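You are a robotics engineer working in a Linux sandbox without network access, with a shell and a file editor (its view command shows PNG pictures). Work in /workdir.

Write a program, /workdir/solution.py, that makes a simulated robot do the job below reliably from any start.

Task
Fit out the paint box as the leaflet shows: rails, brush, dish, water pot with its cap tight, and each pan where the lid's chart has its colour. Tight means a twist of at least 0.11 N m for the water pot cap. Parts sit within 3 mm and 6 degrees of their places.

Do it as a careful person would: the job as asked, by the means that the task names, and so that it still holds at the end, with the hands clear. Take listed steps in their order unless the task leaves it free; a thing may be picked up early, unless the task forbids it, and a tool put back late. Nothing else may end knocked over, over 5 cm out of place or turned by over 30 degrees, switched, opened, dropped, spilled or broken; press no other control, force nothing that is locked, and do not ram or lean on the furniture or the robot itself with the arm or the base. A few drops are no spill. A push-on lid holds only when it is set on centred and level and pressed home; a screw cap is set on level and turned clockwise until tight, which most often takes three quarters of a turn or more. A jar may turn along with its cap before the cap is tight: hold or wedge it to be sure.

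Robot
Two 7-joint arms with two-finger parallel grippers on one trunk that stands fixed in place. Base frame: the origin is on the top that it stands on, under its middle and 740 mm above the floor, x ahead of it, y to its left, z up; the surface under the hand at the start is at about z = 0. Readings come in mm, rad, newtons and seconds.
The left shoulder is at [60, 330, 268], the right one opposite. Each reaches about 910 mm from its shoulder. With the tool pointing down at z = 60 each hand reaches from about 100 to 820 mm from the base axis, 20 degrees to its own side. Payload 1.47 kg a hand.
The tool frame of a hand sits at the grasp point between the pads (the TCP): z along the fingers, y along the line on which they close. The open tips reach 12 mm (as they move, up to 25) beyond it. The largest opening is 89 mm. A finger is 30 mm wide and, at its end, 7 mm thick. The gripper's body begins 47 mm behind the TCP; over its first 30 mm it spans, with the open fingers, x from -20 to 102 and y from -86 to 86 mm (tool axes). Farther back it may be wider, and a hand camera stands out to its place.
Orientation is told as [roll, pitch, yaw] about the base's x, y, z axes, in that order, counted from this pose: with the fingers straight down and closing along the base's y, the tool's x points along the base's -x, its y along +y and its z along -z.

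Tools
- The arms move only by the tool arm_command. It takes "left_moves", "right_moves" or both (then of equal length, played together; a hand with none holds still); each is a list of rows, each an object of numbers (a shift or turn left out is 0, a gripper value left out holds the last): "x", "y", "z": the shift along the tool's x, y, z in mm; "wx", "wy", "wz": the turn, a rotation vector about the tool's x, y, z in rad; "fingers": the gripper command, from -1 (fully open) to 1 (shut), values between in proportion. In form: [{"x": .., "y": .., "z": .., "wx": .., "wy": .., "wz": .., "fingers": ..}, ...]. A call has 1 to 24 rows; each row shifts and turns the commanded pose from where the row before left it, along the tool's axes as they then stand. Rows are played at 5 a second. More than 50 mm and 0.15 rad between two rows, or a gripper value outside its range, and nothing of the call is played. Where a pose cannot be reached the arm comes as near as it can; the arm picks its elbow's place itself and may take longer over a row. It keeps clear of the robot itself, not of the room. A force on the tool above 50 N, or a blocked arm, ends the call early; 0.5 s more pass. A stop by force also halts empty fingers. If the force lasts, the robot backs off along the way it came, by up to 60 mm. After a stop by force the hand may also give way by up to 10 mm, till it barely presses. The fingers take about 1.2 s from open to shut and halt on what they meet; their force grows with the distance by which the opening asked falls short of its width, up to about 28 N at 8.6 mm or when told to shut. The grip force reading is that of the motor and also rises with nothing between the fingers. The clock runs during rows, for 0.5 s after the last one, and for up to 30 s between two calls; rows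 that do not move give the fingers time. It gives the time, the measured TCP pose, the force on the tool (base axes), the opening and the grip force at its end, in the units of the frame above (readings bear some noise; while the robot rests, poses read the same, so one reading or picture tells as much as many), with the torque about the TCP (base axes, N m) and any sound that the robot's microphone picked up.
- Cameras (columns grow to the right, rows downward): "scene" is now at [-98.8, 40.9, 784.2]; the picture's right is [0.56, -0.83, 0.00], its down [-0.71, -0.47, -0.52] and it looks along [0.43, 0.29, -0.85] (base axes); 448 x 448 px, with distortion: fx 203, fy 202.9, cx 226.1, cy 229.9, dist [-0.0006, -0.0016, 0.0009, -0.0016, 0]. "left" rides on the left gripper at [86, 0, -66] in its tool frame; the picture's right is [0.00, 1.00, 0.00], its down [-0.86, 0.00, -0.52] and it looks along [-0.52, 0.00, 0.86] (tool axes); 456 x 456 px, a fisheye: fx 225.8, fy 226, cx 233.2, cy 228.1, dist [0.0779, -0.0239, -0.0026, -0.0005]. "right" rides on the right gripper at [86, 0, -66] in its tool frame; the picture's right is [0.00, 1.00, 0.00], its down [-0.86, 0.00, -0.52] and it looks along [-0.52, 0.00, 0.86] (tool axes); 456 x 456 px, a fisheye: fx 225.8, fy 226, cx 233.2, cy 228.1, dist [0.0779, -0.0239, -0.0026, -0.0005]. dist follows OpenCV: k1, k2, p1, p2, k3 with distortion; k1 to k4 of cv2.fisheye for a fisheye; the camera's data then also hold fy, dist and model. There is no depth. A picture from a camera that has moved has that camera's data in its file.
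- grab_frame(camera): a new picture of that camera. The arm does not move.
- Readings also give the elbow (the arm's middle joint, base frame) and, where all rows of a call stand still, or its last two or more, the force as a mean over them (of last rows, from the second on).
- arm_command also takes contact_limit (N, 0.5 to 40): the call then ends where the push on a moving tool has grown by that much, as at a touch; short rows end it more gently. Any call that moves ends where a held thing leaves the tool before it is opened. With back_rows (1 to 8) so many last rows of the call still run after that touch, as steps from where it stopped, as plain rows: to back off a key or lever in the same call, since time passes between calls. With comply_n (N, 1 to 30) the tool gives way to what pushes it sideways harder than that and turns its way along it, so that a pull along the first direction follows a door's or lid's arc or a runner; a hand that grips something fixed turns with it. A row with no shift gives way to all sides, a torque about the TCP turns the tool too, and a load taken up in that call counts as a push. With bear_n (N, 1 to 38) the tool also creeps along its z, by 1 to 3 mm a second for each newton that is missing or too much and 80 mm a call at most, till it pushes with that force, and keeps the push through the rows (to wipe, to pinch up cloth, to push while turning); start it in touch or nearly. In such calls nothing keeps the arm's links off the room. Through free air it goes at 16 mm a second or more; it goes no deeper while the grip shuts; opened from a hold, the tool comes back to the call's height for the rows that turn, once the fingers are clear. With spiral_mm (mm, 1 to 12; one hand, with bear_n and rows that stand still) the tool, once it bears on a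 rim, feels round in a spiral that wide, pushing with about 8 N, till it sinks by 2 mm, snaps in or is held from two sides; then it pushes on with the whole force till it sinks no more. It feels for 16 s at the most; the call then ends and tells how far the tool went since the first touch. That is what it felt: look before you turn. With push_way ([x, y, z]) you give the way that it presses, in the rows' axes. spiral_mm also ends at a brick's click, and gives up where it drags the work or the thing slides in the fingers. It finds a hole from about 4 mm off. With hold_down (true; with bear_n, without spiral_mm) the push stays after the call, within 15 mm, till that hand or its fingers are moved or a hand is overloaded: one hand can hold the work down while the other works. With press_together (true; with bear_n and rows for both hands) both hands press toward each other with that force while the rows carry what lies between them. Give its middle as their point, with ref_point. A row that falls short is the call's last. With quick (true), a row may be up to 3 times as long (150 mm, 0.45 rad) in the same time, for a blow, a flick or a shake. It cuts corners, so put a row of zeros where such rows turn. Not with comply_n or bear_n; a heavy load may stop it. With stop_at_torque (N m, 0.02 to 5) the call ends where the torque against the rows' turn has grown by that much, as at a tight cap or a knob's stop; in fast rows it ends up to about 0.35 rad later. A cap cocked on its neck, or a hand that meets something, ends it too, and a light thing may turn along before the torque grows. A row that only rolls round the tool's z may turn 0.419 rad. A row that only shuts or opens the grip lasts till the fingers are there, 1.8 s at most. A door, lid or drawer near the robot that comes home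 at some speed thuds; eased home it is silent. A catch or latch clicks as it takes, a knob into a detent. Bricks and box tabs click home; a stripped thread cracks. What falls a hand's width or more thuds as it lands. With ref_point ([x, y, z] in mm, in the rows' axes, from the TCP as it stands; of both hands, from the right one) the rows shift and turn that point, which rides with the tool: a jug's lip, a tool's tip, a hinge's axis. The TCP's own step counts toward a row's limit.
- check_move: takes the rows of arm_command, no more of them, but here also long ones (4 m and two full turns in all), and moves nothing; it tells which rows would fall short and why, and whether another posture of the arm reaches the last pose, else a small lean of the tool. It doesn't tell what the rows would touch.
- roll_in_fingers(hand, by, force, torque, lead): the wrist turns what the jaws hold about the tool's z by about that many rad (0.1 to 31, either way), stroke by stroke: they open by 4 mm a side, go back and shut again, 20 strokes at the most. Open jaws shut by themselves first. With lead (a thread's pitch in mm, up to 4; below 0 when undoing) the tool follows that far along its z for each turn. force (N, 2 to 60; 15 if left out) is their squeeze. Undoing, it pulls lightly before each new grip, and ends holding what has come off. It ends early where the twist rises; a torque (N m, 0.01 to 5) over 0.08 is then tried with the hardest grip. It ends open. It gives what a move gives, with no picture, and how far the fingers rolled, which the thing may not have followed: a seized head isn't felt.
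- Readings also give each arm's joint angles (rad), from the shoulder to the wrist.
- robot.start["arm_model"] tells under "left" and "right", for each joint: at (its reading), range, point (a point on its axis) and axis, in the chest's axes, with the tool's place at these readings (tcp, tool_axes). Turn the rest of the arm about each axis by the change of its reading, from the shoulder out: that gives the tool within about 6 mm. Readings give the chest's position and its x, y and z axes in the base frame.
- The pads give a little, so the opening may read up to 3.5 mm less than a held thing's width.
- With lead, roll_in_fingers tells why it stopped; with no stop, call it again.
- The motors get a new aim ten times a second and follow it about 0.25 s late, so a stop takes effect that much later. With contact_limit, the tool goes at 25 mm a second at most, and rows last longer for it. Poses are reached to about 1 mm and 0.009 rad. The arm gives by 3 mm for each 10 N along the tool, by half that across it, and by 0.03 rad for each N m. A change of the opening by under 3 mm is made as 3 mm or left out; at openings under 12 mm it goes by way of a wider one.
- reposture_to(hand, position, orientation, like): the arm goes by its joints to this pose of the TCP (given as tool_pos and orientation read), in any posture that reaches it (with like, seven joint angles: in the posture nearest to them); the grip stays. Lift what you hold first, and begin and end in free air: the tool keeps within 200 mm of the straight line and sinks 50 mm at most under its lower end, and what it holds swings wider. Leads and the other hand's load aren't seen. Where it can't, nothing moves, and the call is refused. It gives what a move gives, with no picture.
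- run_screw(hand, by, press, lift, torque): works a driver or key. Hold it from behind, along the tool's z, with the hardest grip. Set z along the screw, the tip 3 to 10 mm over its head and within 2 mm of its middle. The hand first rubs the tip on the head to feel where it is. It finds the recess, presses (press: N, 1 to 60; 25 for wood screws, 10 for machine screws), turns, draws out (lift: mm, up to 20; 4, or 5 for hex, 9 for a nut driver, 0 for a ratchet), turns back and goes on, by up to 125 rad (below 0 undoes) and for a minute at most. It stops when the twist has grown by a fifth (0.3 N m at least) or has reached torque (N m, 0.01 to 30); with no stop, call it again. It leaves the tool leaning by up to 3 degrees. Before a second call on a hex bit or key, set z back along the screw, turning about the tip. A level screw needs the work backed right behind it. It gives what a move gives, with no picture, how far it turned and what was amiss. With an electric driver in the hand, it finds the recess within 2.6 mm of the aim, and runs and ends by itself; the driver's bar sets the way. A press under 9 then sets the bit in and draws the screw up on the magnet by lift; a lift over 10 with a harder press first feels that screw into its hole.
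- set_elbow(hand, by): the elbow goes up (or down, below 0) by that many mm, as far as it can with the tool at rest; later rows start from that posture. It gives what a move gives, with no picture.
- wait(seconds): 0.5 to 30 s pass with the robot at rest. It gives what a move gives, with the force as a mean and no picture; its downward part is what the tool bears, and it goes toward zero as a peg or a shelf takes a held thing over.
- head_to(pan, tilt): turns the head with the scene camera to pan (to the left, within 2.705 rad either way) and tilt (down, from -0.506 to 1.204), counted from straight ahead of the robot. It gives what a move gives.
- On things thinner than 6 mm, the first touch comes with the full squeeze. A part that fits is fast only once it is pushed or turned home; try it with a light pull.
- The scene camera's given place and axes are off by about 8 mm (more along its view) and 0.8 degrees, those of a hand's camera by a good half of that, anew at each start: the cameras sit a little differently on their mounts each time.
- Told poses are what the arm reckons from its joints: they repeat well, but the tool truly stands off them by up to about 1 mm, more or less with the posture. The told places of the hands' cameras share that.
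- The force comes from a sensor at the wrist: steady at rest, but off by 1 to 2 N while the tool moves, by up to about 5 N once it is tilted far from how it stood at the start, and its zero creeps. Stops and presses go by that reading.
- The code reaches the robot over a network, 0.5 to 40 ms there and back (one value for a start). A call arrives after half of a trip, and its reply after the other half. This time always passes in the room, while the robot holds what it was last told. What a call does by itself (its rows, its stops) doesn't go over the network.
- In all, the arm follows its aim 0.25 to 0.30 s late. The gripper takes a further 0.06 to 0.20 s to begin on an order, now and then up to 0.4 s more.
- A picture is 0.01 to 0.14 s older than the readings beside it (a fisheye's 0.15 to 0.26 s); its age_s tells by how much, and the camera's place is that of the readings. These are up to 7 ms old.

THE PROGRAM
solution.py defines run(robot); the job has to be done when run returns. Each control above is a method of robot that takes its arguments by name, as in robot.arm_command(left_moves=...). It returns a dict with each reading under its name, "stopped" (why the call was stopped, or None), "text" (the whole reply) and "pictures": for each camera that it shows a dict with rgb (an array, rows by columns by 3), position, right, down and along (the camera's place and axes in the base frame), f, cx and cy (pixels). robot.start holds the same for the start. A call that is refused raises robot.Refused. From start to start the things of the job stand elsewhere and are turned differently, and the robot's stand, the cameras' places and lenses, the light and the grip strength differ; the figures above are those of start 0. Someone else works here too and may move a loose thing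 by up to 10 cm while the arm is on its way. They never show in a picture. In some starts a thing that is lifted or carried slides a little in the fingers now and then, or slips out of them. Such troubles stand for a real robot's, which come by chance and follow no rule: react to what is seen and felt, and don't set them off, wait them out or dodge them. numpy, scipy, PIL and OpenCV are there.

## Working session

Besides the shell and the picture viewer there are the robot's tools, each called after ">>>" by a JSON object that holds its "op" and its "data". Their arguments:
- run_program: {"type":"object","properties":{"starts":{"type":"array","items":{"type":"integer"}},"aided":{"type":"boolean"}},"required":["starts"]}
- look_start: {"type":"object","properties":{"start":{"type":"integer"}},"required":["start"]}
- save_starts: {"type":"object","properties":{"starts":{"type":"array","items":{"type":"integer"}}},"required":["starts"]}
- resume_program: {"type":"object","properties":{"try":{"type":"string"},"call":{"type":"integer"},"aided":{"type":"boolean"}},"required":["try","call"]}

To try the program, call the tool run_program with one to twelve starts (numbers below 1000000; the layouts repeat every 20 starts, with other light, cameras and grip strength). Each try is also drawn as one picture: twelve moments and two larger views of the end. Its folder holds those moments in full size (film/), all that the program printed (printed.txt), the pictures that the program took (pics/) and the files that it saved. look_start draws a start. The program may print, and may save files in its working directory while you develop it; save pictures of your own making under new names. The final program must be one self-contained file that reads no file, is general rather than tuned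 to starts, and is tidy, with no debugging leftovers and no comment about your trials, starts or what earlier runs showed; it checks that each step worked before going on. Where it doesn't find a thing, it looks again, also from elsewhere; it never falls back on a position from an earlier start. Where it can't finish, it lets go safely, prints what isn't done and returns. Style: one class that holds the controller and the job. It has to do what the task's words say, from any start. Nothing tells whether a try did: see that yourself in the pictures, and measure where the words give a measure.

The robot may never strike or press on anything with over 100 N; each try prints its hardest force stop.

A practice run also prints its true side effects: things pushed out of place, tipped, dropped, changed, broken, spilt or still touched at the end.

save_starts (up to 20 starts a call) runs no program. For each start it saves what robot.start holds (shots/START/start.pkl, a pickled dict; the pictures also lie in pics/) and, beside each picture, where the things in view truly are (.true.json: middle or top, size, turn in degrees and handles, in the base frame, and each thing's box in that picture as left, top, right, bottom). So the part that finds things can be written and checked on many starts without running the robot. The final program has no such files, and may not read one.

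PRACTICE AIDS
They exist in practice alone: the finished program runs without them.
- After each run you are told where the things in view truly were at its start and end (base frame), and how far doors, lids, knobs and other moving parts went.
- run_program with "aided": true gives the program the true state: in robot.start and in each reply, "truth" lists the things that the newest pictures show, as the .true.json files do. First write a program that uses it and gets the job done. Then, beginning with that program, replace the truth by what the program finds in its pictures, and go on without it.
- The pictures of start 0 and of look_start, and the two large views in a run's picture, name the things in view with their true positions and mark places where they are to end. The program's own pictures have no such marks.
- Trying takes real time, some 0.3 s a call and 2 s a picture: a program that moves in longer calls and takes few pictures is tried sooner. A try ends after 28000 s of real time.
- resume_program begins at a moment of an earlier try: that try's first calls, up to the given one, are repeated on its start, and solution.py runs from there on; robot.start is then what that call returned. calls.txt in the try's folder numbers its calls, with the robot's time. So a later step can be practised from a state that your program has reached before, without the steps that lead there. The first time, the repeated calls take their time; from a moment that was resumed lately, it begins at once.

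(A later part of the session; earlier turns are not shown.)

```bash
cd /workdir; cat dev/p1_head.py dev/p2_move.py
```

```text
"""Fit out a watercolour box with the left arm, guided by its hand camera and its wrist sensor.

Lengths are in mm, angles in rad, poses are 4 x 4 matrices. A part's frame lies in the middle of its
underside. The box's frame lies in the middle of the tray, level with the floors of its pockets; x runs
along the rails, away from the pot, and y points away from the lid. A seated part's axes are the box's.
"""
import math
from types import SimpleNamespace

import cv2
import numpy as np
from scipy.ndimage import gaussian_filter1d
from scipy.spatial.transform import Rotation

QUARTER = math.pi / 2
CORNERS = np.array([[1, 1, 0], [-1, 1, 0], [-1, -1, 0], [1, -1, 0]])
STEP, RISE, FALL, LINE = range(4)  # edges: any change of colour, lighter outside, darker outside, white line


def frame(x=0.0, y=0.0, z=0.0, yaw=0.0, roll=0.0, pitch=0.0):
    """A pose, or a stack of poses where the values are arrays."""
    values = np.stack(np.broadcast_arrays(x, y, z, yaw, roll, pitch), axis=-1)
    poses = np.tile(np.eye(4), values.shape[:-1] + (1, 1))
    poses[..., :3, :3] = Rotation.from_euler('ZXY', values[..., 3:]).as_matrix()
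    poses[..., :3, 3] = values[..., :3]
    return poses


def shift(values):
    """The pose given by a translation and a rotation vector."""
    pose = np.eye(4)
    pose[:3, :3] = Rotation.from_rotvec(values[3:6]).as_matrix()
    pose[:3, 3] = values[:3]
    return pose


def between(first, second):
    """Translation and rotation vector from one pose to another, in the axes of the first."""
    step = np.linalg.inv(first) @ second
    return np.r_[step[:3, 3], Rotation.from_matrix(step[:3, :3]).as_rotvec()]


def apart(first, second):
    return np.linalg.norm(first[:3, 3] - second[:3, 3])


def carried(poses, points):
    """Points given in the axes of a pose, or of each of a stack of poses, as they lie outside."""
    return points @ np.swapaxes(poses[..., :3, :3], -1, -2) + (poses[:3, 3] if poses.ndim == 2 else poses[:, None, :3, 3])


def heading(pose):
    """The yaw of a part or of the hand, taken from its y axis."""
    return math.atan2(-pose[0, 1], pose[1, 1])


def wrapped(angle, period=2 * math.pi):
    return (angle + period / 2) % period - period / 2


def rectangle(length, width, z, edge, side=0, at=(0, 0), trim=3.0, spacing=3.0):
    """Outline samples, a row each: point, outward normal, kind of edge, and the side it shows from
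    (1 from outside only, -1 from inside only, 0 from anywhere)."""
    rows = []
    for sign in (-1, 1):
        for y in np.linspace(trim - width / 2, width / 2 - trim, round(width / spacing)):
            rows.append([at[0] + sign * length / 2, at[1] + y, z, sign, 0, 0, edge, side])
        for x in np.linspace(trim - length / 2, length / 2 - trim, round(length / spacing)):
            rows.append([at[0] + x, at[1] + sign * width / 2, z, 0, sign, 0, edge, side])
    return np.array(rows, float)


def circle(radius, z, edge, side=0):
    turns = np.linspace(0, 2 * math.pi, 36, endpoint=False)
    return np.array([[radius * c, radius * s, z, c, s, 0, edge, side] for c, s in zip(np.cos(turns), np.sin(turns))])


def brush_outline():
    stations, radii = [-65, -55, -48, -44.5, -33, 20, 40, 60, 65], [0.3, 3.6, 4.3, 4.3, 5.4, 5.4, 5.1, 3.7, 2.8]
    rows = []
    for x in np.arange(-62, 63, 3.0):
        before, radius, after = np.interp([x - 0.5, x, x + 0.5], stations, radii)
        norm = math.hypot(before - after, 1)
        rows += [[x, s * radius, 5.5, (before - after) / norm, s / norm, 0, STEP, 0] for s in (-1, 1)]
    for x, radius in ((-19.5, 5.4), (-44.3, 4.2)):  # the two ends of the ferrule
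        rows += [[x, radius * math.sin(a), 5.5 + radius * math.cos(a), 1, 0, 0, STEP, 0]
                 for a in np.linspace(-0.6, 0.6, 9)]
    return np.array(rows)


def placed(outline, pose):
    return np.c_[carried(pose, outline[:, :3]), outline[:, 3:6] @ pose[:3, :3].T, outline[:, 6:]]


def surface(shape):
    """Samples all round a part, about its middle, a row each: point, run of the edge, normal of the face, and
    what shows there (0 an edge, 1 the part's colour, 2 white)."""
    def ring(outline, z, normal, shows, count):
        outline = outline[np.unique(np.linspace(0, len(outline) - 1, count).round().astype(int))]
        return [[x, y, own if z is None else z, -ny, nx, 0, *(normal or (nx, ny, 0)), shows]
                for x, y, own, nx, ny in outline[:, :5]]

    def patch(z, up, shows):
        return [[x, y, z, 1, 0, 0, 0, 0, up, shows]
                for x in np.linspace(*shape.patch[:2], 4) for y in np.linspace(-1, 1, 3) * shape.patch[2]]

    lower = (shape.outline[:, 7] == 1) & (shape.outline[:, 6] != LINE)
    top, wall = shape.outline[~lower], shape.outline[lower]
    rows = ring(top, None, (0, 0, 1), 0, 16 + len(top) // 6) + patch(shape.face, 1, 1)
    if len(wall):
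        rows += ring(wall, shape.face / 2, None, 1, 20) + ring(wall, 0, (0, 0, -1), 0, 20) + patch(0, -1, 1 + (shape is PAN))
        for z in (2.4, 9.8) if shape is PAN else (0, shape.face):  # a pan is white but for its paint and a band
            rows += ring(wall, z, None, 0, 16)
        half = wall[:, :2].max(0)
        rows += [[*half * corner, z, 0, 0, 1, *np.multiply(corner, face), 0, 0] for z in (3, shape.face - 3)
                 for corner in CORNERS[:, :2] for face in np.eye(2) if shape.turns]
    return (np.array(rows) - np.eye(10)[2] * shape.size[2] / 2).astype(np.float32)


def filling(shape, top=None, spacing=5.0):
    """Points spread through a part, up to a height over its underside."""
    length, width, height = shape.size
    x, y, z = np.meshgrid(*(np.linspace(-1, 1, 2 + round(extent / spacing)) for extent in (length, width, 2 * height)))
    points = np.stack([x * length, y * width, (z + 1) * (top or height)], axis=-1) / 2
    neck = (points[..., 2] > shape.face) & (shape is POT)
    return points[np.hypot(x, y) < np.where(neck, 0.6, 2 if shape.turns else 1.05)]


def tip_reach(opening):
    """How far the fingertips stand beyond the TCP; they draw back as they open."""
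    return FINGER_REACH - (opening - 17) ** 2 / 390


def gripper(opening):
    """Points on the fingers and on those faces of the gripper's body that may come low."""
    layers = [((-15, -7.5, 0, 7.5, 15), (0, 7), 0), ((-15, 15), (0, 7), 8), ((-15, 15), (0, 7), 18),
              ((-8, 0, 8), (13,), 6), ((-12, 12), (28,), 35)]
    points = [(x, side * (opening / 2 + y), z - tip_reach(opening))
              for xs, ys, z in layers for x in xs for y in ys for side in (-1, 1)]
    body = [(x, y, 47) for x in (-110, -65, -20, 20) for y in (-60, -20, 20, 60)]
    return np.array(points + body + [(58, y, z) for y in (-25, 0, 25) for z in range(74, 110, 7)])


# The kit. size: extent; face: height of the outline that shows best; turns: quarter turns after which it looks
# the same again (0: round); grip: height of the TCP over its underside; depth: how far it sinks into its seat;
# patch: where its colour shows (x from, x to, half width); steps: extents of the levels of an uneven top.
SLOTS = [-54.0, -27.0, 0.0, 27.0, 54.0]
RAIL = SimpleNamespace(
    size=(139, 36, 14), face=14.3, turns=2, grip=33.0, depth=6, patch=(-66, 66, 15),
    outline=np.vstack([rectangle(138.6, 35.9, 14.3, STEP), rectangle(138.4, 35.4, 0, STEP, 1)]
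                      + [rectangle(20, 31, 14.3, STEP, at=(x, 0)) for x in SLOTS]))
BRUSH = SimpleNamespace(
    size=(130, 11, 11), face=5.5, turns=4, grip=26.5, depth=6, patch=(-17, 60, 3.5), outline=brush_outline())
PAN = SimpleNamespace(
    size=(19, 30, 12), face=11.5, turns=2, grip=32.3, depth=4, patch=(-6.5, 6.5, 12),
    outline=np.vstack([rectangle(16.7, 27.8, 11.6, STEP, spacing=2), rectangle(19, 30, 11.4, LINE, 1, trim=4),
                       rectangle(19, 30, 3.7, STEP, 1, trim=4)]))
DISH_MOUTH, CAP_MOUTH = rectangle(44.8, 34.8, 15, STEP, trim=7), circle(12.5, 10, RISE)
DISH = SimpleNamespace(
    size=(50, 40, 15), face=15, turns=2, grip=31.5, depth=6, patch=(-22, 22, 17), steps=[(50, 40, 15), (44, 34, 2)],
    outline=np.vstack([rectangle(49.4, 39.4, 15, STEP, trim=7), DISH_MOUTH, rectangle(46.7, 36.7, 0.9, STEP, 1, trim=7)]))
POT = SimpleNamespace(
    size=(40, 40, 29), face=19, turns=1, grip=34.0, depth=6, patch=(-18, 18, 18), steps=[(40, 40, 19), (22, 22, 29)],
    outline=np.vstack([rectangle(39.8, 39.8, 19, STEP, trim=5), rectangle(39.3, 39.3, 1.7, STEP, 1, trim=5),
                       circle(10.5, 29, RISE)]))
CAP = SimpleNamespace(
    size=(30, 30, 10), face=10, turns=0, grip=28.0, depth=3, patch=(-10, 10, 10),
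    outline=np.vstack([circle(14.7, 10, STEP), circle(14.7, 0.7, STEP, 1)]))

RAIL_SEATS = [(33.5, -30.0), (33.5, 30.0)]  # back, front
POT_SEAT, DISH_SEAT, BRUSH_SEAT = (-74.0, -29.0), (-74.0, 29.0), (33.5, 0.0, 14.5)
SLOT_FLOOR, TRAY_TOP, CHART_TOP, BRUSH_REST, BOARD_TOP, TABLE_TOP = 10.0, 6.0, 6.7, 4.2, -4.0, -13.0
SWATCHES = [[(33.5 + x, y) for x in SLOTS] for y in (-160.9, -111.7)]  # rows as RAIL_SEATS
CHART = SimpleNamespace(
    face=CHART_TOP, turns=4, patch=None,
    outline=np.vstack([rectangle(21.5, 32.4, CHART_TOP, RISE, at=at, spacing=6) for row in SWATCHES for at in row]))
BOX_EXTENT = np.array([[-111.0, -208.0], [111.0, 68.0]])  # with the open lid
BOX_BLOCKS = [  # middle, extent and top of the board, its stops, the tray, the lid, the brush's clips and the walls
    (0, -72, 800, 300, BOARD_TOP), (0, 0, 238, 32, 2), (0, 0, 222, 136, TRAY_TOP), (0, -138, 222, 140, CHART_TOP),
    (5.5, 0, 6, 19, 19), (61.5, 0, 6, 19, 19), (-109.5, -70, 3, 276, 21), (109.5, -70, 3, 276, 21),
    (0, 66.5, 222, 3, 21), (0, -70, 222, 10, 21), (0, -207, 222, 3, 21)]
WHITE, GREY, HANDLE_RED, POT_BLUE = (0.95, 0.95, 0.95), (0.75, 0.75, 0.77), (0.65, 0.2, 0.17), (0.3, 0.5, 0.7)
CAP_LOOSE, CAP_TIGHT, THREAD_LEAD, CAP_TWIST = 26.0, 21.0, 3.0, 0.2
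TOPPLING = 1.25  # set down with more tilt than this, the cap does not drop upright by itself

# The robot.
HAND_DOWN = np.diag([-1.0, 1.0, -1.0, 1.0])
FULL_OPENING, FINGER_REACH, WRIST_HEIGHT = 88.8, 25.2, 246.0
CAMERA_DOUBT = np.array([4, 4, 4, 0.01, 0.01, 0.01, 0.01, 3, 3, 0.005])  # mount; focal length, centre, distortion
ARM_DOUBT = np.array([0.4, 0.4, 0.4, 0.0015, 0.0015, 0.0015])
# Only with its wrist folded over does the arm reach close to its own foot. These postures lead there.
FOLDING = [[0.9, -0.1, -1.1, 1.9, -0.1, 1.25, 1.5], [2.3, 0.6, -2.6, 2.3, 0.3, 1.3, 1.0],
           [2.3, 0.85, -2.6, 2.75, -1.2, 0.2, 0.8]]
FOLDED_HIGH, FOLDED_LOW = [1.54, 0.6, -2.28, 2.28, -2.68, -1.3, 0.78], [1.58, 0.5, -1.87, 2.55, -2.49, -0.86, 0.78]
SHOULDER = np.array([60.0, 330.0])
SWING_RADIUS = 215.0  # the hand passes the arm's foot no nearer than this
WRIST_ROOM = np.array([[-350.0, -184.0], [307.0, 80.0]])  # in the box's frame; keeps the forearm off leaflet and wall
LEANS = (-0.3, 1.05)  # how far the hand can pitch just over the board, camera down and camera up
TRAVEL = 72.0  # height of the TCP over the box's frame at which hand and load clear the kit
SQUEEZE = 9.0  # asking for an opening this much under a part's width gives the full grip
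PATIENCE = 2000.0  # seconds on the robot's clock after which nothing is tried again
# Where the hand stands to take pictures: x, y, z and yaw in the box's frame.
CHART_STANDS = [(0, -100, 140, 0.7), (33, -115, TRAVEL, QUARTER), (50, -136, TRAVEL, 0), (33, -150, TRAVEL, -QUARTER),
                (*RAIL_SEATS[0], TRAVEL, 0)]
BOARD_STANDS = [(-190, -72, 185, 0), (-250, -97, 205, -QUARTER), (250, -97, 205, -QUARTER), (290, -72, 185, 0)]
TRAY_STANDS = [(70, -90, 120, -QUARTER), (55, -10, 130, 0)]


class PaintBoxJob:
    """The arm's controller, its eyes and the steps of the job."""

    def __init__(self, robot):
        self.robot = robot
        self.troubles = RuntimeError, ValueError, robot.Refused
        self.reading = robot.start
        self.camera_fix = np.zeros(10)
        self.white = np.full(3, 210.0)
        self.ground = None
        self.box = None
        self.parts = []
        self.spots = []  # where parts lay on the open board
        self.cap_tight = False
        self.random = np.random.default_rng(0)

    # ---------------------------------------------------------------- moving

    def pose_of(self, arm):
        """The TCP's frame with z up and the camera on its -x side."""
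        pose = frame(*self.reading[arm + '_tool_pos'])
        pose[:3, :3] = Rotation.from_euler('xyz', self.reading[arm + '_orientation']).as_matrix()
        return pose

    @property
    def hand(self):
        return self.pose_of('left')

    @property
    def opening(self):
        return self.reading['left_opening']

    @staticmethod
    def rows(start, poses, pace, turn_pace=0.14):
        rows = []
        for goal in poses:
            way, turn = goal[:3, 3] - start[:3, 3], between(start, goal)[3:]
            count = max(1, math.ceil(np.linalg.norm(way) / pace), math.ceil(np.linalg.norm(turn) / turn_pace))
            for _ in range(count):
                after = frame(*way / count) @ start @ shift(np.r_[0, 0, 0, turn / count])
                step = between(start @ HAND_DOWN, after @ HAND_DOWN)
                rows.append(dict(zip(('x', 'y', 'z', 'wx', 'wy', 'wz'), step.tolist())))
                start = after
        return rows

    def play(self, rows, arm='left', **options):
        """Play rows; False if something stopped them."""
        for first in range(0, len(rows), 24):
            self.reading = self.robot.arm_command(**{arm + '_moves': rows[first:first + 24]}, **options)
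            if self.reading['stopped']:
                return False
        return True

    def move(self, *poses, pace=45.0, opening=None, rest=0, **options):
        rows = self.rows(self.hand, poses, pace) + [{}] * rest
        if opening is not None:
            rows[0] = dict(rows[0], fingers=1 - 2 * min(opening / FULL_OPENING, 1))
        return self.play(rows, **options)

    def set_fingers(self, opening):
        self.move(opening=opening, rest=1)

    def bear(self, force):
        self.move(rest=2, bear_n=force)

    def level(self, pose, height=TRAVEL):
        """The upright pose, at a height over the box's frame and within the wrist's room, that leads to a pose."""
        spot = np.clip(between(self.box, pose @ frame(z=WRIST_HEIGHT / 2))[:2], *WRIST_ROOM)
        return self.box @ frame(*spot, height, heading(pose) - heading(self.box))

    def over(self, pose):
        """A pose moved straight up to where the hand can travel."""
        return frame(z=max(self.box[2, 3] + TRAVEL - pose[2, 3], 0)) @ pose

    def lift(self):
        """Go straight up and set the hand upright."""
        if self.hand[2, 3] < self.box[2, 3] + TRAVEL - 3 or self.hand[2, 2] < 0.998:
            self.move(frame(z=8) @ self.hand, self.over(self.hand), self.level(self.hand), pace=15, rest=1)

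    @staticmethod
    def wound(pose):
        """The hand's yaw, counted so that it stays within the range of the wrist."""
        middle = math.atan2(*(pose[:2, 3] - SHOULDER)[::-1]) + 0.9
        return middle + wrapped(heading(pose) - middle)

    def route(self, start, goal):
        """Poses on the way to a goal, bowed out round the arm's own foot."""
        ends = np.array([start[:3, 3], goal[:3, 3]]) - [*SHOULDER, 0]
        radii = np.linalg.norm(ends[:, :2], axis=1)
        yaw, turn = self.wound(start), self.wound(goal) - self.wound(start)
        distance = np.linalg.norm(ends[1] - ends[0])
        length = 0.7 * np.linalg.norm((ends[1] - ends[0])[:2]) + 100 * abs(turn)
        poses = []
        for share in np.linspace(0, 1, 1 + math.ceil(max(distance / 34, abs(turn) / 0.135)))[1:-1]:
            spot = ends[0] + share * (ends[1] - ends[0])
            least = min(SWING_RADIUS, radii[0] + share * length, radii[1] + (1 - share) * length)
            spot[:2] *= max(1, least / np.linalg.norm(spot[:2]))
            poses.append(frame(*spot + [*SHOULDER, 0], yaw + share * turn))
        return poses + [goal]

    def travel(self, goal, opening=None):
        """Go to a pose over the kit and come to rest there; False if the hand did not get there."""
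        self.move(*self.route(self.hand, goal), opening=opening, rest=2)
        error = between(self.hand, goal)
        return np.linalg.norm(error[:3]) < 5 and np.linalg.norm(error[3:]) < 0.05

    def has_room(self, poses):
        wrists = carried(np.linalg.inv(self.box), poses[..., :3, 3] + WRIST_HEIGHT * poses[..., :3, 2])[..., :2]
        return np.all((wrists > WRIST_ROOM[0]) & (wrists < WRIST_ROOM[1]), axis=-1)

    def reaches(self, goal, opening=None):
        """Whether the arm can get down to a pose from where it is, with some room to spare."""
        if not self.has_room(goal):
            return False
        if opening is not None and abs(opening - self.opening) > 4:
            self.set_fingers(opening)  # open fingers need more room beside the arm's foot
        inward = (SHOULDER - goal[:2, 3]) / np.linalg.norm(SHOULDER - goal[:2, 3])
        poses = self.route(self.hand, self.level(goal))[::4] + [self.level(goal), goal, frame(*4 * inward) @ goal]
        return 'every row is in reach' in self.robot.check_move(left_moves=self.rows(self.hand, poses, 500, 1.5))['text']

    def take_posture(self, pose, joints):
        angles = Rotation.from_matrix(pose[:3, :3]).as_euler('xyz')
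        self.reading = self.robot.reposture_to(hand='left', position=pose[:3, 3].tolist(),
                                               orientation=angles.tolist(), like=list(joints))

    def hand_at(self, joints):
        """Where the left hand stands at these joint angles."""
        model, pose = self.robot.start['arm_model']['left'], frame(*self.robot.start['chest position'])
        for axis, point, zero, angle in zip(model['axis'], np.array(model['point']), model['at'], joints):
            pose = pose @ shift(np.r_[point, np.multiply(axis, angle - zero)]) @ frame(*-point)
        tool = frame(*model['tcp'])
        tool[:3, :3] = np.transpose(model['tool_axes'])
        return pose @ tool @ HAND_DOWN

    def get_ready(self):
        """Take the right arm out of the way and fold the left wrist over, high above the table."""
        self.play(self.rows(self.pose_of('right'), [frame(400, -250, 320)], 45), arm='right')
        self.travel(frame(330, 450, 330, -0.52), FULL_OPENING)
        for joints in FOLDING:
            self.take_posture(self.hand_at(joints), joints)
        self.take_posture(frame(290, 400, 260, 1.75), FOLDED_HIGH)

    def centre_arm(self):
        """Come back in front of the shoulder and undo the drift of the elbow."""
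        middle = frame(*SHOULDER + [240, 0], self.box[2, 3] + 97, QUARTER)
        self.lift()
        self.move(*self.route(self.hand, middle))
        if np.abs(np.subtract(self.reading['left_joint angles'], FOLDED_LOW)).max() > 0.15:
            try:
                self.take_posture(middle, FOLDED_LOW)
            except self.robot.Refused:
                self.move(frame(z=120) @ middle)
                self.take_posture(frame(z=120) @ middle, FOLDED_HIGH)

    def look(self):
        picture = self.robot.grab_frame(camera='left')['pictures']['left']
        camera = frame(*picture['position'])
        camera[:3, :3] = np.column_stack([picture['right'], picture['down'], picture['along']])
        return SimpleNamespace(
            image=np.asarray(picture['rgb'], np.float32), camera=camera, tool=self.hand @ HAND_DOWN,
            opening=self.opening, dist=picture['dist'], centre=np.array([picture['cx'], picture['cy']]),
            focal=np.array([picture['f'], picture['fy']]))

    def look_from(self, stands):
        """Pictures from hand poses given in the box's frame."""
        views = []
        for stand in stands:
            self.travel(self.level(self.box @ frame(*stand), stand[2]), FULL_OPENING)
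            views.append(self.look())
        return views

    def look_round(self, pose):
        """Close pictures of a spot from four sides."""
        x, y = between(self.box, pose)[:2]
        lane = np.clip(y + 45, -60, 0)
        ahead, yaw = (120, 0) if x < WRIST_ROOM[1, 0] - 90 else (-120, math.pi)
        self.centre_arm()
        return self.look_from([(x + along, lane - across, 100, yaw)
                               for along, across in ((0, 100), (0, 0), (ahead, 0), (ahead, 100))])
```

```bash
cd /workdir; cat dev/p3_see.py; cat dev/wrap.py; cat dev/off.py; cat mk.sh final.sh 2>/dev/null || cat dev/mk.sh dev/final.sh
```

```text
    # ---------------------------------------------------------------- seeing

    def project(self, view, points, fix=None):
        """Pixels of points in the base frame, through the fisheye with the corrections found for it."""
        fix = self.camera_fix if fix is None else fix
        local = carried(np.linalg.inv(view.camera @ shift(fix)), points)
        radius = np.hypot(local[..., 0], local[..., 1]) + 1e-9
        angle = np.minimum(np.arctan2(radius, local[..., 2]), 1.4)
        k1, k2, k3, k4 = view.dist
        scale = angle * np.polyval([k4, k3, k2, k1 + fix[9], 1], angle ** 2) * (1 + fix[6]) / radius
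        return view.centre + fix[7:9] + view.focal * local[..., :2] * scale[..., None]

    def in_sight(self, view, points, pixels):
        """Which points lie within the picture and are not hidden by the hand."""
        size = view.image.shape[0]
        seen = (np.linalg.norm(pixels - view.centre, axis=-1) < 0.53 * size)
        seen &= (pixels.min(-1) > 4) & (pixels.max(-1) < size - 5)
        to_tool = np.linalg.inv(view.tool)
        eye = (to_tool @ view.camera @ shift(self.camera_fix))[:3, 3]
        rays = carried(to_tool, points) - eye
        for finger_x in (16, 0, -16):
            share = (finger_x - eye[0]) / np.minimum(rays[..., 0], -1e-6)
            beside = np.abs(eye[1] + share * rays[..., 1]) - view.opening / 2
            above = FINGER_REACH + 1 - eye[2] - share * rays[..., 2]
            seen &= ~((share < 1) & ((above > 55) | (above > 0) & (beside > -1) & (beside < 12 + above)))
        return seen

    @staticmethod
    def sample(view, pixels):
        pixels = pixels.astype(np.float32)
        return cv2.remap(view.image, pixels[..., 0], pixels[..., 1], cv2.INTER_LINEAR, borderMode=cv2.BORDER_REPLICATE)

    def trace(self, view, outline, pose):
        """The visible samples of an outline: their pixels, normals in the picture, and how they move with the pose."""
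        points, normals = np.split(placed(outline, pose)[:, :6], 2, axis=1)
        sight = view.camera[:3, 3] - points
        sight /= np.linalg.norm(sight, axis=1, keepdims=True)
        pixels = self.project(view, points)
        keep = self.in_sight(view, points, pixels) & (sight[:, 2] > 0.45)
        keep &= (outline[:, 7] == 0) | (outline[:, 7] * (sight * normals).sum(1) > 0.2)
        points, normals, pixels, outline = points[keep], normals[keep], pixels[keep], outline[keep]
        along = self.project(view, points + 0.1 * np.cross(pose[:3, 2], normals)) - pixels
        across = along[:, ::-1] * [-1, 1] / np.linalg.norm(along, axis=1, keepdims=True)
        moved = [self.project(view, carried(pose @ shift(step), outline[:, :3])) for step in 1e-4 * np.eye(6)]
        rates = ((np.array(moved) - pixels) * across).sum(2).T / 1e-4
        return SimpleNamespace(keep=keep, pixels=pixels, across=across, rates=rates, edges=outline[:, 6].astype(int))

    def responses(self, view, trace, reach):
        """How strongly each sample's kind of edge shows along its normal, in quarter pixels up to reach."""
        steps = np.arange(-4 * reach - 12, 4 * reach + 13) / 4
        if not len(trace.pixels):
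            return np.zeros((0, len(steps) - 24))
        colours = self.sample(view, trace.pixels[:, None] + steps[:, None] * trace.across[:, None])
        colours /= colours.mean((1, 2), keepdims=True) + 25
        slope = 4 * gaussian_filter1d(colours, 3, axis=1, order=1)
        ridge = -40 * gaussian_filter1d(colours.min(2), 4.5, axis=1, order=2)
        kinds = np.array([np.sqrt((slope ** 2).mean(2)), slope.mean(2), -slope.mean(2), ridge])
        return np.maximum(kinds[trace.edges, np.arange(len(colours)), 12:-12], 0)

    def misses(self, view, trace, reach=2):
        """Pixels from each sample to the edge next to it; NaN where there is none."""
        strength = self.responses(view, trace, reach)
        before, middle, after = strength[:, :-2], strength[:, 1:-1], strength[:, 2:]
        offsets = np.arange(1 - 4 * reach, 4 * reach) / 4 + (after - before) / (2 * middle - before - after + 1e-9) / 8
        merit = np.where((middle > before) & (middle >= after) & (middle > 0.025), middle / (1 + offsets ** 2), 0)
        best = np.arange(len(merit)), merit.argmax(1)
        return np.where(merit[best] > 0, offsets[best], np.nan)

    def align(self, view, outline, pose, spread):
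        """The pose within the spread (six half ranges in the pose's axes) whose outline lies best on edges."""
        trace = self.trace(view, outline, pose)
        if len(trace.rates) < 12:
            return pose
        reach = math.ceil((np.abs(trace.rates) @ spread).max()) + 1
        strength = self.responses(view, trace, reach)
        counts = np.ceil(np.sqrt((trace.rates ** 2).mean(0)) * spread / 0.5).astype(int)
        axes = [np.linspace(-half, half, 2 * count + 1) for half, count in zip(spread, counts)]
        trials = np.stack(np.meshgrid(*axes), -1).reshape(-1, 6)
        scores = sum(row[np.rint(4 * (trials @ rate + reach)).astype(int)]
                     for row, rate in zip(strength / (strength + 0.08), trace.rates))
        return pose @ shift(trials[scores.argmax()])

    def fit(self, view, outline, pose, spread, slack=(0, 0, 0, 0, 0, 0)):
        """Align an outline and refine its pose; slack frees further axes a little in the refinement alone.
        Returns the pose and the share of the outline that lies on edges."""
        start = pose = self.align(view, outline, pose, np.array(spread, float))
        stiffness = np.diag(1 / (np.maximum(spread, slack) + 1e-6) ** 2)
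        for _ in range(4):
            trace = self.trace(view, outline, pose)
            if len(trace.rates) < 12:
                return pose, 0.0
            misses = self.misses(view, trace)
            found = np.isfinite(misses)
            rates, misses = trace.rates[found], misses[found]
            weighted = rates.T / (0.5 + 2 * misses ** 2)
            step = np.linalg.solve(weighted @ rates + stiffness, weighted @ misses + stiffness @ between(pose, start))
            pose = pose @ shift(step)
        return pose, float((np.abs(misses - rates @ step) < 0.8).sum() / len(found))

    @staticmethod
    def tint(colours):
        """Colours with the light's strength taken out."""
        colours = np.asarray(colours) + 0.02
        return colours / np.linalg.norm(colours, axis=-1, keepdims=True)

    def colour_at(self, view, pose, patch):
        """The median colour of a level patch (x from, x to, half width), white balanced; None if out of sight."""
        x, y = np.meshgrid(np.linspace(patch[0], patch[1], 9), np.linspace(-patch[2], patch[2], 9))
        points = carried(pose, np.dstack([x, y, 0 * x]))
        pixels = self.project(view, points)
        colours = self.sample(view, pixels)[self.in_sight(view, points, pixels)]
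        return np.median(colours, axis=0) / self.white if len(colours) > 20 else None

    def plan(self, views, z, low, high):
        """The pictures laid flat on a level plane, a pixel to the mm: the run of their edges and their tints."""
        x, y = np.meshgrid(np.arange(low[0], high[0]), np.arange(low[1], high[1]))
        points = np.dstack([x, y, np.full_like(x, z)])
        runs, layers, total = 0, [], 1e-6
        for view in views:
            pixels = self.project(view, points)
            image = self.sample(view, pixels)
            sight = view.camera[:3, 3] - points
            steep = sight[..., 2] / np.linalg.norm(sight, axis=2)
            weight = self.in_sight(view, points, pixels) * np.maximum(steep - 0.45, 0) ** 3
            smooth = cv2.GaussianBlur(np.log(image + 25), (0, 0), 0.6)
            gx, gy = (cv2.Sobel(smooth, -1, *order, scale=1 / 8) for order in ((1, 0), (0, 1)))
            tensor = np.dstack([(gx * gx - gy * gy).mean(2), (2 * gx * gy).mean(2), (gx * gx + gy * gy).mean(2)])
            tensor = cv2.GaussianBlur(tensor, (0, 0), 0.8)
            runs = runs + weight[..., None] * tensor[..., :2] / (tensor[..., 2:] + 0.04 * np.sqrt(tensor[..., 2:]) + 1e-4)
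            layers.append((weight, np.float32(image / self.white)))
            total = total + weight
        return SimpleNamespace(z=z, low=np.array(low), runs=(runs / total[..., None]).astype(np.float32),
                               layers=[(np.float32(weight / total), colours) for weight, colours in layers])

    def likeness(self, plan, colour):
        """How much each spot of a plan looks like a colour, by its tint and by its lightness among what is round it."""
        like = 0
        for weight, colours in plan.layers:
            light = cv2.blur(np.linalg.norm(colours, axis=2), (2, 2)) + 1e-3
            light /= cv2.dilate(light, np.ones((25, 25)))
            unlike = (1 - self.tint(colours) @ self.tint(colour)) / 0.025
            unlike += np.log((light + 0.1) / (np.linalg.norm(colour) / 1.7 + 0.1)) ** 2
            like = like + weight * (np.exp(-unlike) + 1e-3)
        return np.float32(like)

    def candidates(self, plan, shape, colour, count):
        """The poses in a plan that are most like an upright shape of that colour, best first."""
        outline = shape.outline[(shape.outline[:, 7] == 0) & (np.abs(shape.outline[:, 2] - shape.face) < 1)]
        middle = frame(*-outline[:, :3].mean(0))
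        outline = placed(outline, middle)
        half = math.ceil(np.linalg.norm(outline[:, :2], axis=1).max()) + 1
        like = None if colour is None else self.likeness(plan, colour)
        yaws = np.arange(0, shape.turns * QUARTER + 1e-6, min(4 / half, 0.2))
        y, x = np.mgrid[-half:half + 1, -half:half + 1]
        scores = []
        for yaw in yaws:
            turned = placed(outline, frame(half, half, 0, yaw))
            doubled = (turned[:, 3] + 1j * turned[:, 4]) ** 2 / len(turned)
            kernel = np.zeros(x.shape, complex)
            np.add.at(kernel, tuple(np.rint(turned[:, 1::-1]).astype(int).T), doubled)
            score = cv2.filter2D(plan.runs[..., 0], -1, kernel.real) + cv2.filter2D(plan.runs[..., 1], -1, kernel.imag)
            if colour is not None:
                local = (x + 1j * y) * np.exp(-1j * yaw)
                inside = (local.real > shape.patch[0]) & (local.real < shape.patch[1]) & (abs(local.imag) < shape.patch[2])
                score *= cv2.filter2D(like, -1, inside / inside.sum())
            scores.append(score)
        best, turn = np.max(scores, axis=0), np.argmax(scores, axis=0)
        found = []
        for _ in range(count):
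            _, score, _, spot = cv2.minMaxLoc(best)
            found.append((score, frame(*(plan.low + spot), plan.z, yaws[turn[spot[::-1]]]) @ middle))
            cv2.circle(best, spot, 15, -1, -1)
        return found

    @staticmethod
    def judge(maps, samples, spots, turns):
        """How well a part's edges and colours fit the pictures, for many places of its middle and many turns.
        Each map is a camera's place and its picture laid flat, on the left for tops and on the right for sides."""
        points, runs, normals = (turns.astype(np.float32).transpose(1, 0, 2) @ samples[:, k:k + 3].T for k in (0, 3, 6))
        points += spots.T[..., None]
        kinds = np.eye(3, dtype=np.float32)[samples[:, 9].astype(int)]
        found, shown = 0, 0
        for eye, image in maps:
            sight = eye[:, None, None] - points
            slope = sight[:2] / sight[2]
            x, y = eye[:2, None, None] - slope * eye[2]
            values = cv2.remap(image, np.where(normals[2] > 0.5, x, x + len(image)), y, cv2.INTER_LINEAR)
            a, b = runs[:2] - slope * runs[2]
            edge = (values[..., 0] * (b * b - a * a) - values[..., 1] * 2 * a * b) / (a * a + b * b + 1e-3)
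            weight = np.clip((normals * sight).sum(0) / sight[2], 0, 0.6) * (values[..., 3] > 0)
            found += weight * (edge * kinds[:, 0] + values[..., 2] * kinds[:, 1] + values[..., 3] * kinds[:, 2])
            shown += weight
        found, shown = found @ kinds, shown @ kinds
        edges, colour = (found[:, :2] / (shown[:, :2] + 0.06 * kinds.sum(0)[:2])).T
        return np.maximum(edges, 0) * np.sqrt(colour * found[:, 1:].sum(1) / (shown[:, 1:].sum(1) + 1))

    def box_outline(self):
        """The chart's swatches and the far walls of the empty pockets."""
        pieces = [CHART.outline]
        for part in self.parts:
            if part.seat[2, 3] == 0 and not part.seated:
                length, width = np.add(part.shape.size[:2], 1)
                pieces += [rectangle(length, width, z, edge, -1, part.seat[:2, 3], spacing=5)
                           for z, edge in ((TRAY_TOP, RISE), (0, FALL))]
        return np.vstack(pieces)

    def calibrate(self, views):
        """Find the camera's true mount and lens, and the box's pose, from several views of the chart."""
        sightings = []
        for view in views:
            pose, support = self.fit(view, CHART.outline, self.box, (9, 9, 0, 0, 0, 0), (9, 9, 9, 0.03, 0.03, 0.03))
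            trace = self.trace(view, CHART.outline, pose)
            misses = self.misses(view, trace)
            good = np.abs(misses) < 1.2
            if support > 0.6 and good.sum() > 40:
                sightings.append((view, CHART.outline[trace.keep][good, :3], trace.across[good],
                                  (trace.pixels + misses[:, None] * trace.across)[good]))
        if len(sightings) < 3:
            raise RuntimeError('the chart could not be measured')

        def errors(sighting, values):
            view, points, across, pixels = sighting
            return ((self.project(view, carried(self.box @ frame(*values[10:12], 0, values[12]), points), values[:10])
                     - pixels) * across).sum(1)

        doubt = np.r_[CAMERA_DOUBT, 50, 50, 1, np.tile(ARM_DOUBT, len(sightings))]
        values = np.r_[self.camera_fix, np.zeros(len(doubt) - 10)]
        for _ in range(6):
            normal, pull = np.diag(doubt ** -2), values / doubt ** 2
            for index, sighting in enumerate(sightings):
                own = 13 + 6 * index + np.arange(6)  # each view's share of the arm's own error
                local = values[:13] + np.r_[values[own], np.zeros(7)]
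                error = errors(sighting, local)
                rates = np.zeros((len(error), len(values)))
                rates[:, :13] = np.transpose([errors(sighting, local + step) - error for step in 1e-5 * np.eye(13)]) / 1e-5
                rates[:, own] = rates[:, :6]
                weighted = rates.T / (0.1 + error ** 2)
                normal, pull = normal + weighted @ rates, pull + weighted @ error
            values -= np.linalg.solve(normal, pull)
        self.camera_fix, self.box = values[:10], self.box @ frame(*values[10:12], 0, values[12])


# ---- development wrapper
import pickle, time
_T0, LIMIT = time.time(), 2100


def _fmt(a):
    if isinstance(a, np.ndarray) and a.shape == (4, 4):
        return '<%.1f %.1f %.1f %.1f%s>' % (*a[:3, 3], math.degrees(heading(a)), '' if a[2, 2] > .9998 else ' tilt %.0f' % math.degrees(math.acos(max(-1, a[2, 2]))))
    if isinstance(a, np.ndarray) and a.shape == (6,):
        return '(%.1f %.1f %.1f | %.1f %.1f %.1f)' % (*a[:3], *np.degrees(a[3:]))
    if isinstance(a, (list, tuple, np.ndarray)):
        return '[' + ' '.join(map(_fmt, a)) + ']'
    return '%.2f' % a if isinstance(a, (float, np.floating)) else str(a)


class Spy:
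    def __init__(self, robot, log):
        self.r, self.log, self.start, self.Refused, self.n, self.truth = robot, log, robot.start, robot.Refused, 0, None

    def __getattr__(self, name):
        def call(**k):
            self.n += 1
            if time.time() - _T0 > LIMIT:
                raise SystemExit('dev time limit')
            try:
                r = getattr(self.r, name)(**k)
            except self.Refused as e:
                print(f'  #{self.n} {name} REFUSED {e}', file=self.log)
                raise
            o = ' '.join(f'{a}={len(b) if "moves" in a else _fmt(b)}' for a, b in k.items() if a not in ('hand', 'like', 'orientation', 'position'))
            if 'left_tool_pos' in r:
                s = ' '.join(t + _fmt(r['left_' + a]) for t, a in (('', 'tool_pos'), ('', 'orientation'), ('F', 'contact_force'), ('T', 'ft_torque'), ('op', 'opening'), ('q', 'joint angles')))
                known = ('clock', '_tool_pos', '_orientation', '_contact_force', '_ft_torque', '_opening', '_finger_force', '_joint angles', '_elbow', 'chest', 'head pan', 'joints allow', 'mean force', 'stops so far')
                s += ' ' + ' '.join(l for l in r['text'].split('\n') if not any(w in l.split(':')[0] for w in known)).replace("the force on the tool changed by as much as was asked; the commanded pose now lies on the row's line, as far along as the tool got", 'touch')
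                print(f'  #{self.n} {r["clock"]} {name.replace("arm_command", "")} {o} {s}', file=self.log)
            elif name == 'check_move':
                print(f'  #{self.n} check {r["text"][:200]!r}', file=self.log)
            elif name == 'grab_frame':
                self.truth = r.get('truth')
            return r
        return call


class Dev(PaintBoxJob):
    def __init__(self, robot):
        self.log = open('log.txt', 'w', buffering=1)
        super().__init__(Spy(robot, self.log))

    def note(self, *a):
        print(*map(_fmt, a), file=self.log)

    def state(self):
        shapes = {id(globals()[n]): n for n in ('RAIL', 'BRUSH', 'PAN', 'DISH', 'POT', 'CAP')}
        s = {k: v for k, v in vars(self).items() if k not in ('robot', 'log', 'reading', 'parts', 'dbg', 'troubles')}
        s['parts'] = [dict(vars(p), shape=shapes[id(p.shape)]) for p in self.parts]
        return s

    def restore(self, s):
        vars(self).update(s)
        self.parts = [SimpleNamespace(**dict(dict(drags=0, jams=0), **dict(p, shape=globals()[p['shape']]))) for p in s['parts']]

    def look(self):
        v = super().look()
        pickle.dump(dict(vars(v), image=v.image.astype(np.uint8), truth=self.robot.truth, state=self.state()), open(f'v{self.robot.n}.pkl', 'wb'))
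        near = sorted(self.robot.truth or [], key=lambda t: np.linalg.norm(self.hand[:3, 3] - [0, 0, 25] - t['centre']))[:1]
        self.note(f'  #{self.robot.n} look, real {time.time() - _T0:.0f}', *[(t['name'], carried(np.linalg.inv(self.hand), np.array(t['centre'])), t['centre'], t.get('yaw'), t.get('tilt')) for t in near])
        return v


def run(robot):
    Dev(robot).run()
import sys,glob,pickle,time; sys.path.insert(0,'/workdir/dev')
from geo import load,sheet,zoom,gam,save
exec(''.join(open(f).read() for f in sorted(glob.glob('/workdir/dev/p[0-9]_*.py'))))
np.set_printoptions(precision=2,suppress=True,linewidth=200)
def V(run,n):
    p=load(run,n)
    if not isinstance(p,dict) or 'rgb' not in p:
        p=SimpleNamespace(**p); p.image=p.image.astype(np.float32); return p
    cam=np.eye(4); cam[:3]=np.column_stack([p['right'],p['down'],p['along'],p['position']])
    t=np.eye(4); t[:3,:3]=Rotation.from_euler('xyz',p['st']['left_orientation']).as_matrix(); t[:3,3]=p['st']['left_tool_pos']
    return SimpleNamespace(image=p['rgb'].astype(np.float32),camera=cam,tool=t@HAND_DOWN,opening=p['st']['left_opening'],dist=p['dist'],centre=np.array([p['cx'],p['cy']]),focal=np.array([p['f'],p['fy']]),truth=p['truth'])
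def J():
    j=PaintBoxJob.__new__(PaintBoxJob); j.camera_fix=np.zeros(10); j.white=np.full(3,220.); j.parts=[]; return j
def S(p): return np.r_[p[:3,3],np.degrees(heading(p))]
def draw(j,v,items,c=None,r=60,k=4):
    im=zoom(gam(v.image,.6),k).copy()
    for o,p in items:
        t=j.trace(v,o,p); m=j.misses(v,t)
        for u,e in zip(t.pixels,m): cv2.circle(im,tuple(int(a) for a in np.rint((u+.5)*k-.5)),1,(0,255,0) if abs(e)<.8 else (255,0,0),-1)
    if c is None: return im
    u=np.clip(j.project(v,np.array(c,float)),r,455-r).astype(int)*k
    return im[u[1]-r*k:u[1]+r*k,u[0]-r*k:u[0]+r*k]
PS={'yellow':(255,590),'orange':(190,100),'red':(190,620),'pink':(255,130),'purple':(190,220),'blue':(255,650),'teal':(190,160),'green':(190,560),'brown':(255,190),'black':(190,680)}
TR={n:(PAN,p) for n,p in PS.items()}; TR.update(rail630=(RAIL,(328,630)),rail150=(RAIL,(328,150)),brush=(BRUSH,(400,630)),dish=(DISH,(405,75)),water=(POT,(405,200)),cap=(CAP,(405,140)))
NAMES=[['purple','pink','red','orange','yellow'],['black','brown','green','teal','blue']]
def z0(n): return 17.2 if n=='brush' else 9.
SEAT={NAMES[r][k]:frame(33.5+SLOTS[k],RAIL_SEATS[r][1],10) for r in range(2) for k in range(5)}
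SEAT.update(rail630=frame(*RAIL_SEATS[0]),rail150=frame(*RAIL_SEATS[1]),brush=frame(*BRUSH_SEAT),dish=frame(*DISH_SEAT),water=frame(*POT_SEAT),cap=frame(*POT_SEAT,21))
ORDER=['rail630','rail150','brush']+NAMES[0]+NAMES[1]+['dish','water','cap']
import re,os
def W(run,n):
    """view + job restored from a dev run"""
    p=pickle.load(open(f'/workdir/runs/{run}/v{n}.pkl','rb')); v=SimpleNamespace(**p); v.image=v.image.astype(np.float32)
    j=PaintBoxJob.__new__(PaintBoxJob); s=p['state']; vars(j).update(s)
    j.parts=[SimpleNamespace(**dict(q,shape=globals()[q['shape']])) for q in s['parts']]
    j.note=lambda *a:None; j.random=np.random.default_rng(0); vars(j).setdefault('cleared',[])
    for q in j.parts: vars(q).setdefault('misses',[]); vars(q).setdefault('last',None)
    h=v.tool@HAND_DOWN
    j.reading={'left_tool_pos':h[:3,3],'left_orientation':Rotation.from_matrix(h[:3,:3]).as_euler('xyz'),'left_opening':v.opening}
    return j,v
def events(run):
    """(part name, tag, picture number) from a log"""
    out=[];part=None;n=None
    for l in open(f'/workdir/runs/{run}/log.txt'):
        m=re.match(r'\s+#(\d+) look',l)
        if m: n=int(m[1])
        elif l.startswith('====='): part=re.split(r' <| None',l[6:])[0]
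        elif not l.startswith(' '): out.append((part,l.split()[0],n))
    return out
def pics(run): return sorted(int(re.search(r'v(\d+)',f.split('/')[-1])[1]) for f in glob.glob(f'/workdir/runs/{run}/v*.pkl'))
def crop(j,v,c,r=32,k=4):
    u=np.clip(j.project(v,np.array(c,float)),r,455-r).astype(int)
    return cv2.resize(gam(v.image,.7)[u[1]-r:u[1]+r,u[0]-r:u[0]+r],None,fx=k,fy=k,interpolation=cv2.INTER_CUBIC)
class Refused(Exception): pass
#!/bin/bash
cd /workdir/dev; cat p[0-9]_*.py wrap.py $@ > ../solution.py; python3 -m py_compile ../solution.py
#!/bin/bash
cd /workdir/dev; cat p[0-9]_*.py | grep -v -E '^\s*self\.(note\(|dbg )' > ../solution.py; python3 -m py_compile ../solution.py; wc ../solution.py
```

```bash
cd /workdir/runs; ls 032_start50 032_start50/pics | head -40; ls 032_start50/pics | wc -l; sed -n 1,5p 032_start50/calls.txt | cut -c1-300; grep -n "grab_frame" 032_start50/calls.txt | wc -l; cat ../dev/geo.py
```

```text
032_start50:
calls.txt
film
film.png
pics
printed.txt
solution.py

032_start50/pics:
000_left.json
000_left.png
000_right.json
000_right.png
000_scene.json
000_scene.png
011_left.json
011_left.png
014_left.json
014_left.png
016_left.json
016_left.png
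019_left.json
019_left.png
021_left.json
021_left.png
024_left.json
024_left.png
031_left.json
031_left.png
034_left.json
034_left.png
036_left.json
036_left.png
039_left.json
039_left.png
046_left.json
046_left.png
051_left.json
051_left.png
055_left.json
294
1 2.1 s arm_command
2 3.8 s arm_command
3 6.2 s reposture_to
4 8.5 s reposture_to
5 11.0 s reposture_to
144
import numpy as np, cv2, json, pickle
from scipy.spatial.transform import Rotation as Rot
def camR(p): return np.column_stack([p['right'],p['down'],p['along']]).astype(float)
def project(p,P):
    P=np.asarray(P,float); q=(P-np.asarray(p['position']))@camR(p)
    k=np.asarray(p['dist'])
    if p['model']=='fisheye':
        r=np.hypot(q[...,0],q[...,1])+1e-9; th=np.arctan2(r,q[...,2]); t2=th*th
        d=th*(1+t2*(k[0]+t2*(k[1]+t2*(k[2]+t2*k[3]))))/r
        x,y=q[...,0]*d,q[...,1]*d
    else:
        x,y=q[...,0]/q[...,2],q[...,1]/q[...,2]
    return np.stack([p['cx']+p['f']*x,p['cy']+p['fy']*y],-1)
def ray(p,uv):
    uv=np.asarray(uv,float); x=(uv[...,0]-p['cx'])/p['f']; y=(uv[...,1]-p['cy'])/p['fy']; k=np.asarray(p['dist'])
    if p['model']=='fisheye':
        d=np.hypot(x,y)+1e-9; th=d.copy()
        for _ in range(20):
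            t2=th*th; th=d/(1+t2*(k[0]+t2*(k[1]+t2*(k[2]+t2*k[3]))))
        v=np.stack([x/d*np.sin(th),y/d*np.sin(th),np.cos(th)],-1)
    else:
        v=np.stack([x,y,np.ones_like(x)],-1); v/=np.linalg.norm(v,axis=-1,keepdims=True)
    return v@camR(p).T
def onz(p,uv,z):
    r=ray(p,uv); o=np.asarray(p['position']); return o+r*((z-o[2])/r[...,2])[...,None]
def tri(obs):
    A=np.zeros((3,3));b=np.zeros(3)
    for p,uv in obs:
        r=ray(p,uv);M=np.eye(3)-np.outer(r,r);A+=M;b+=M@np.asarray(p['position'])
    return np.linalg.solve(A,b)
def ortho(p,x0,x1,y0,y1,z,res):
    # picture up = +x, picture left = +y
    xs=np.arange(x1,x0,-res); ys=np.arange(y1,y0,-res)
    X,Y=np.meshgrid(xs,ys,indexing='ij')
    uv=project(p,np.stack([X,Y,np.full_like(X,z)],-1)).astype(np.float32)
    return cv2.remap(p['rgb'],uv[...,0],uv[...,1],cv2.INTER_CUBIC)
def save(n,im): cv2.imwrite('/workdir/pics/'+n,np.ascontiguousarray(im[...,::-1]) if im.ndim==3 else im)
def load(run,n):
    import glob
    return pickle.load(open(glob.glob(f'/workdir/runs/{run:03d}_*')[0]+f'/{n}.pkl','rb'))
def sheet(ims,cols,name='v.png'):
    h=max(i.shape[0] for i in ims); w=max(i.shape[1] for i in ims)
    ims=[np.pad(i,((0,h-i.shape[0]),(0,w-i.shape[1]),(0,0))) for i in ims]
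    while len(ims)%cols: ims.append(np.zeros_like(ims[0]))
    save(name,np.vstack([np.hstack(ims[i:i+cols]) for i in range(0,len(ims),cols)]))
def zoom(im,k): return cv2.resize(im,None,fx=k,fy=k,interpolation=cv2.INTER_CUBIC)
def gam(im,g=0.6): return (255*(im/255.)**g).astype(np.uint8)
```

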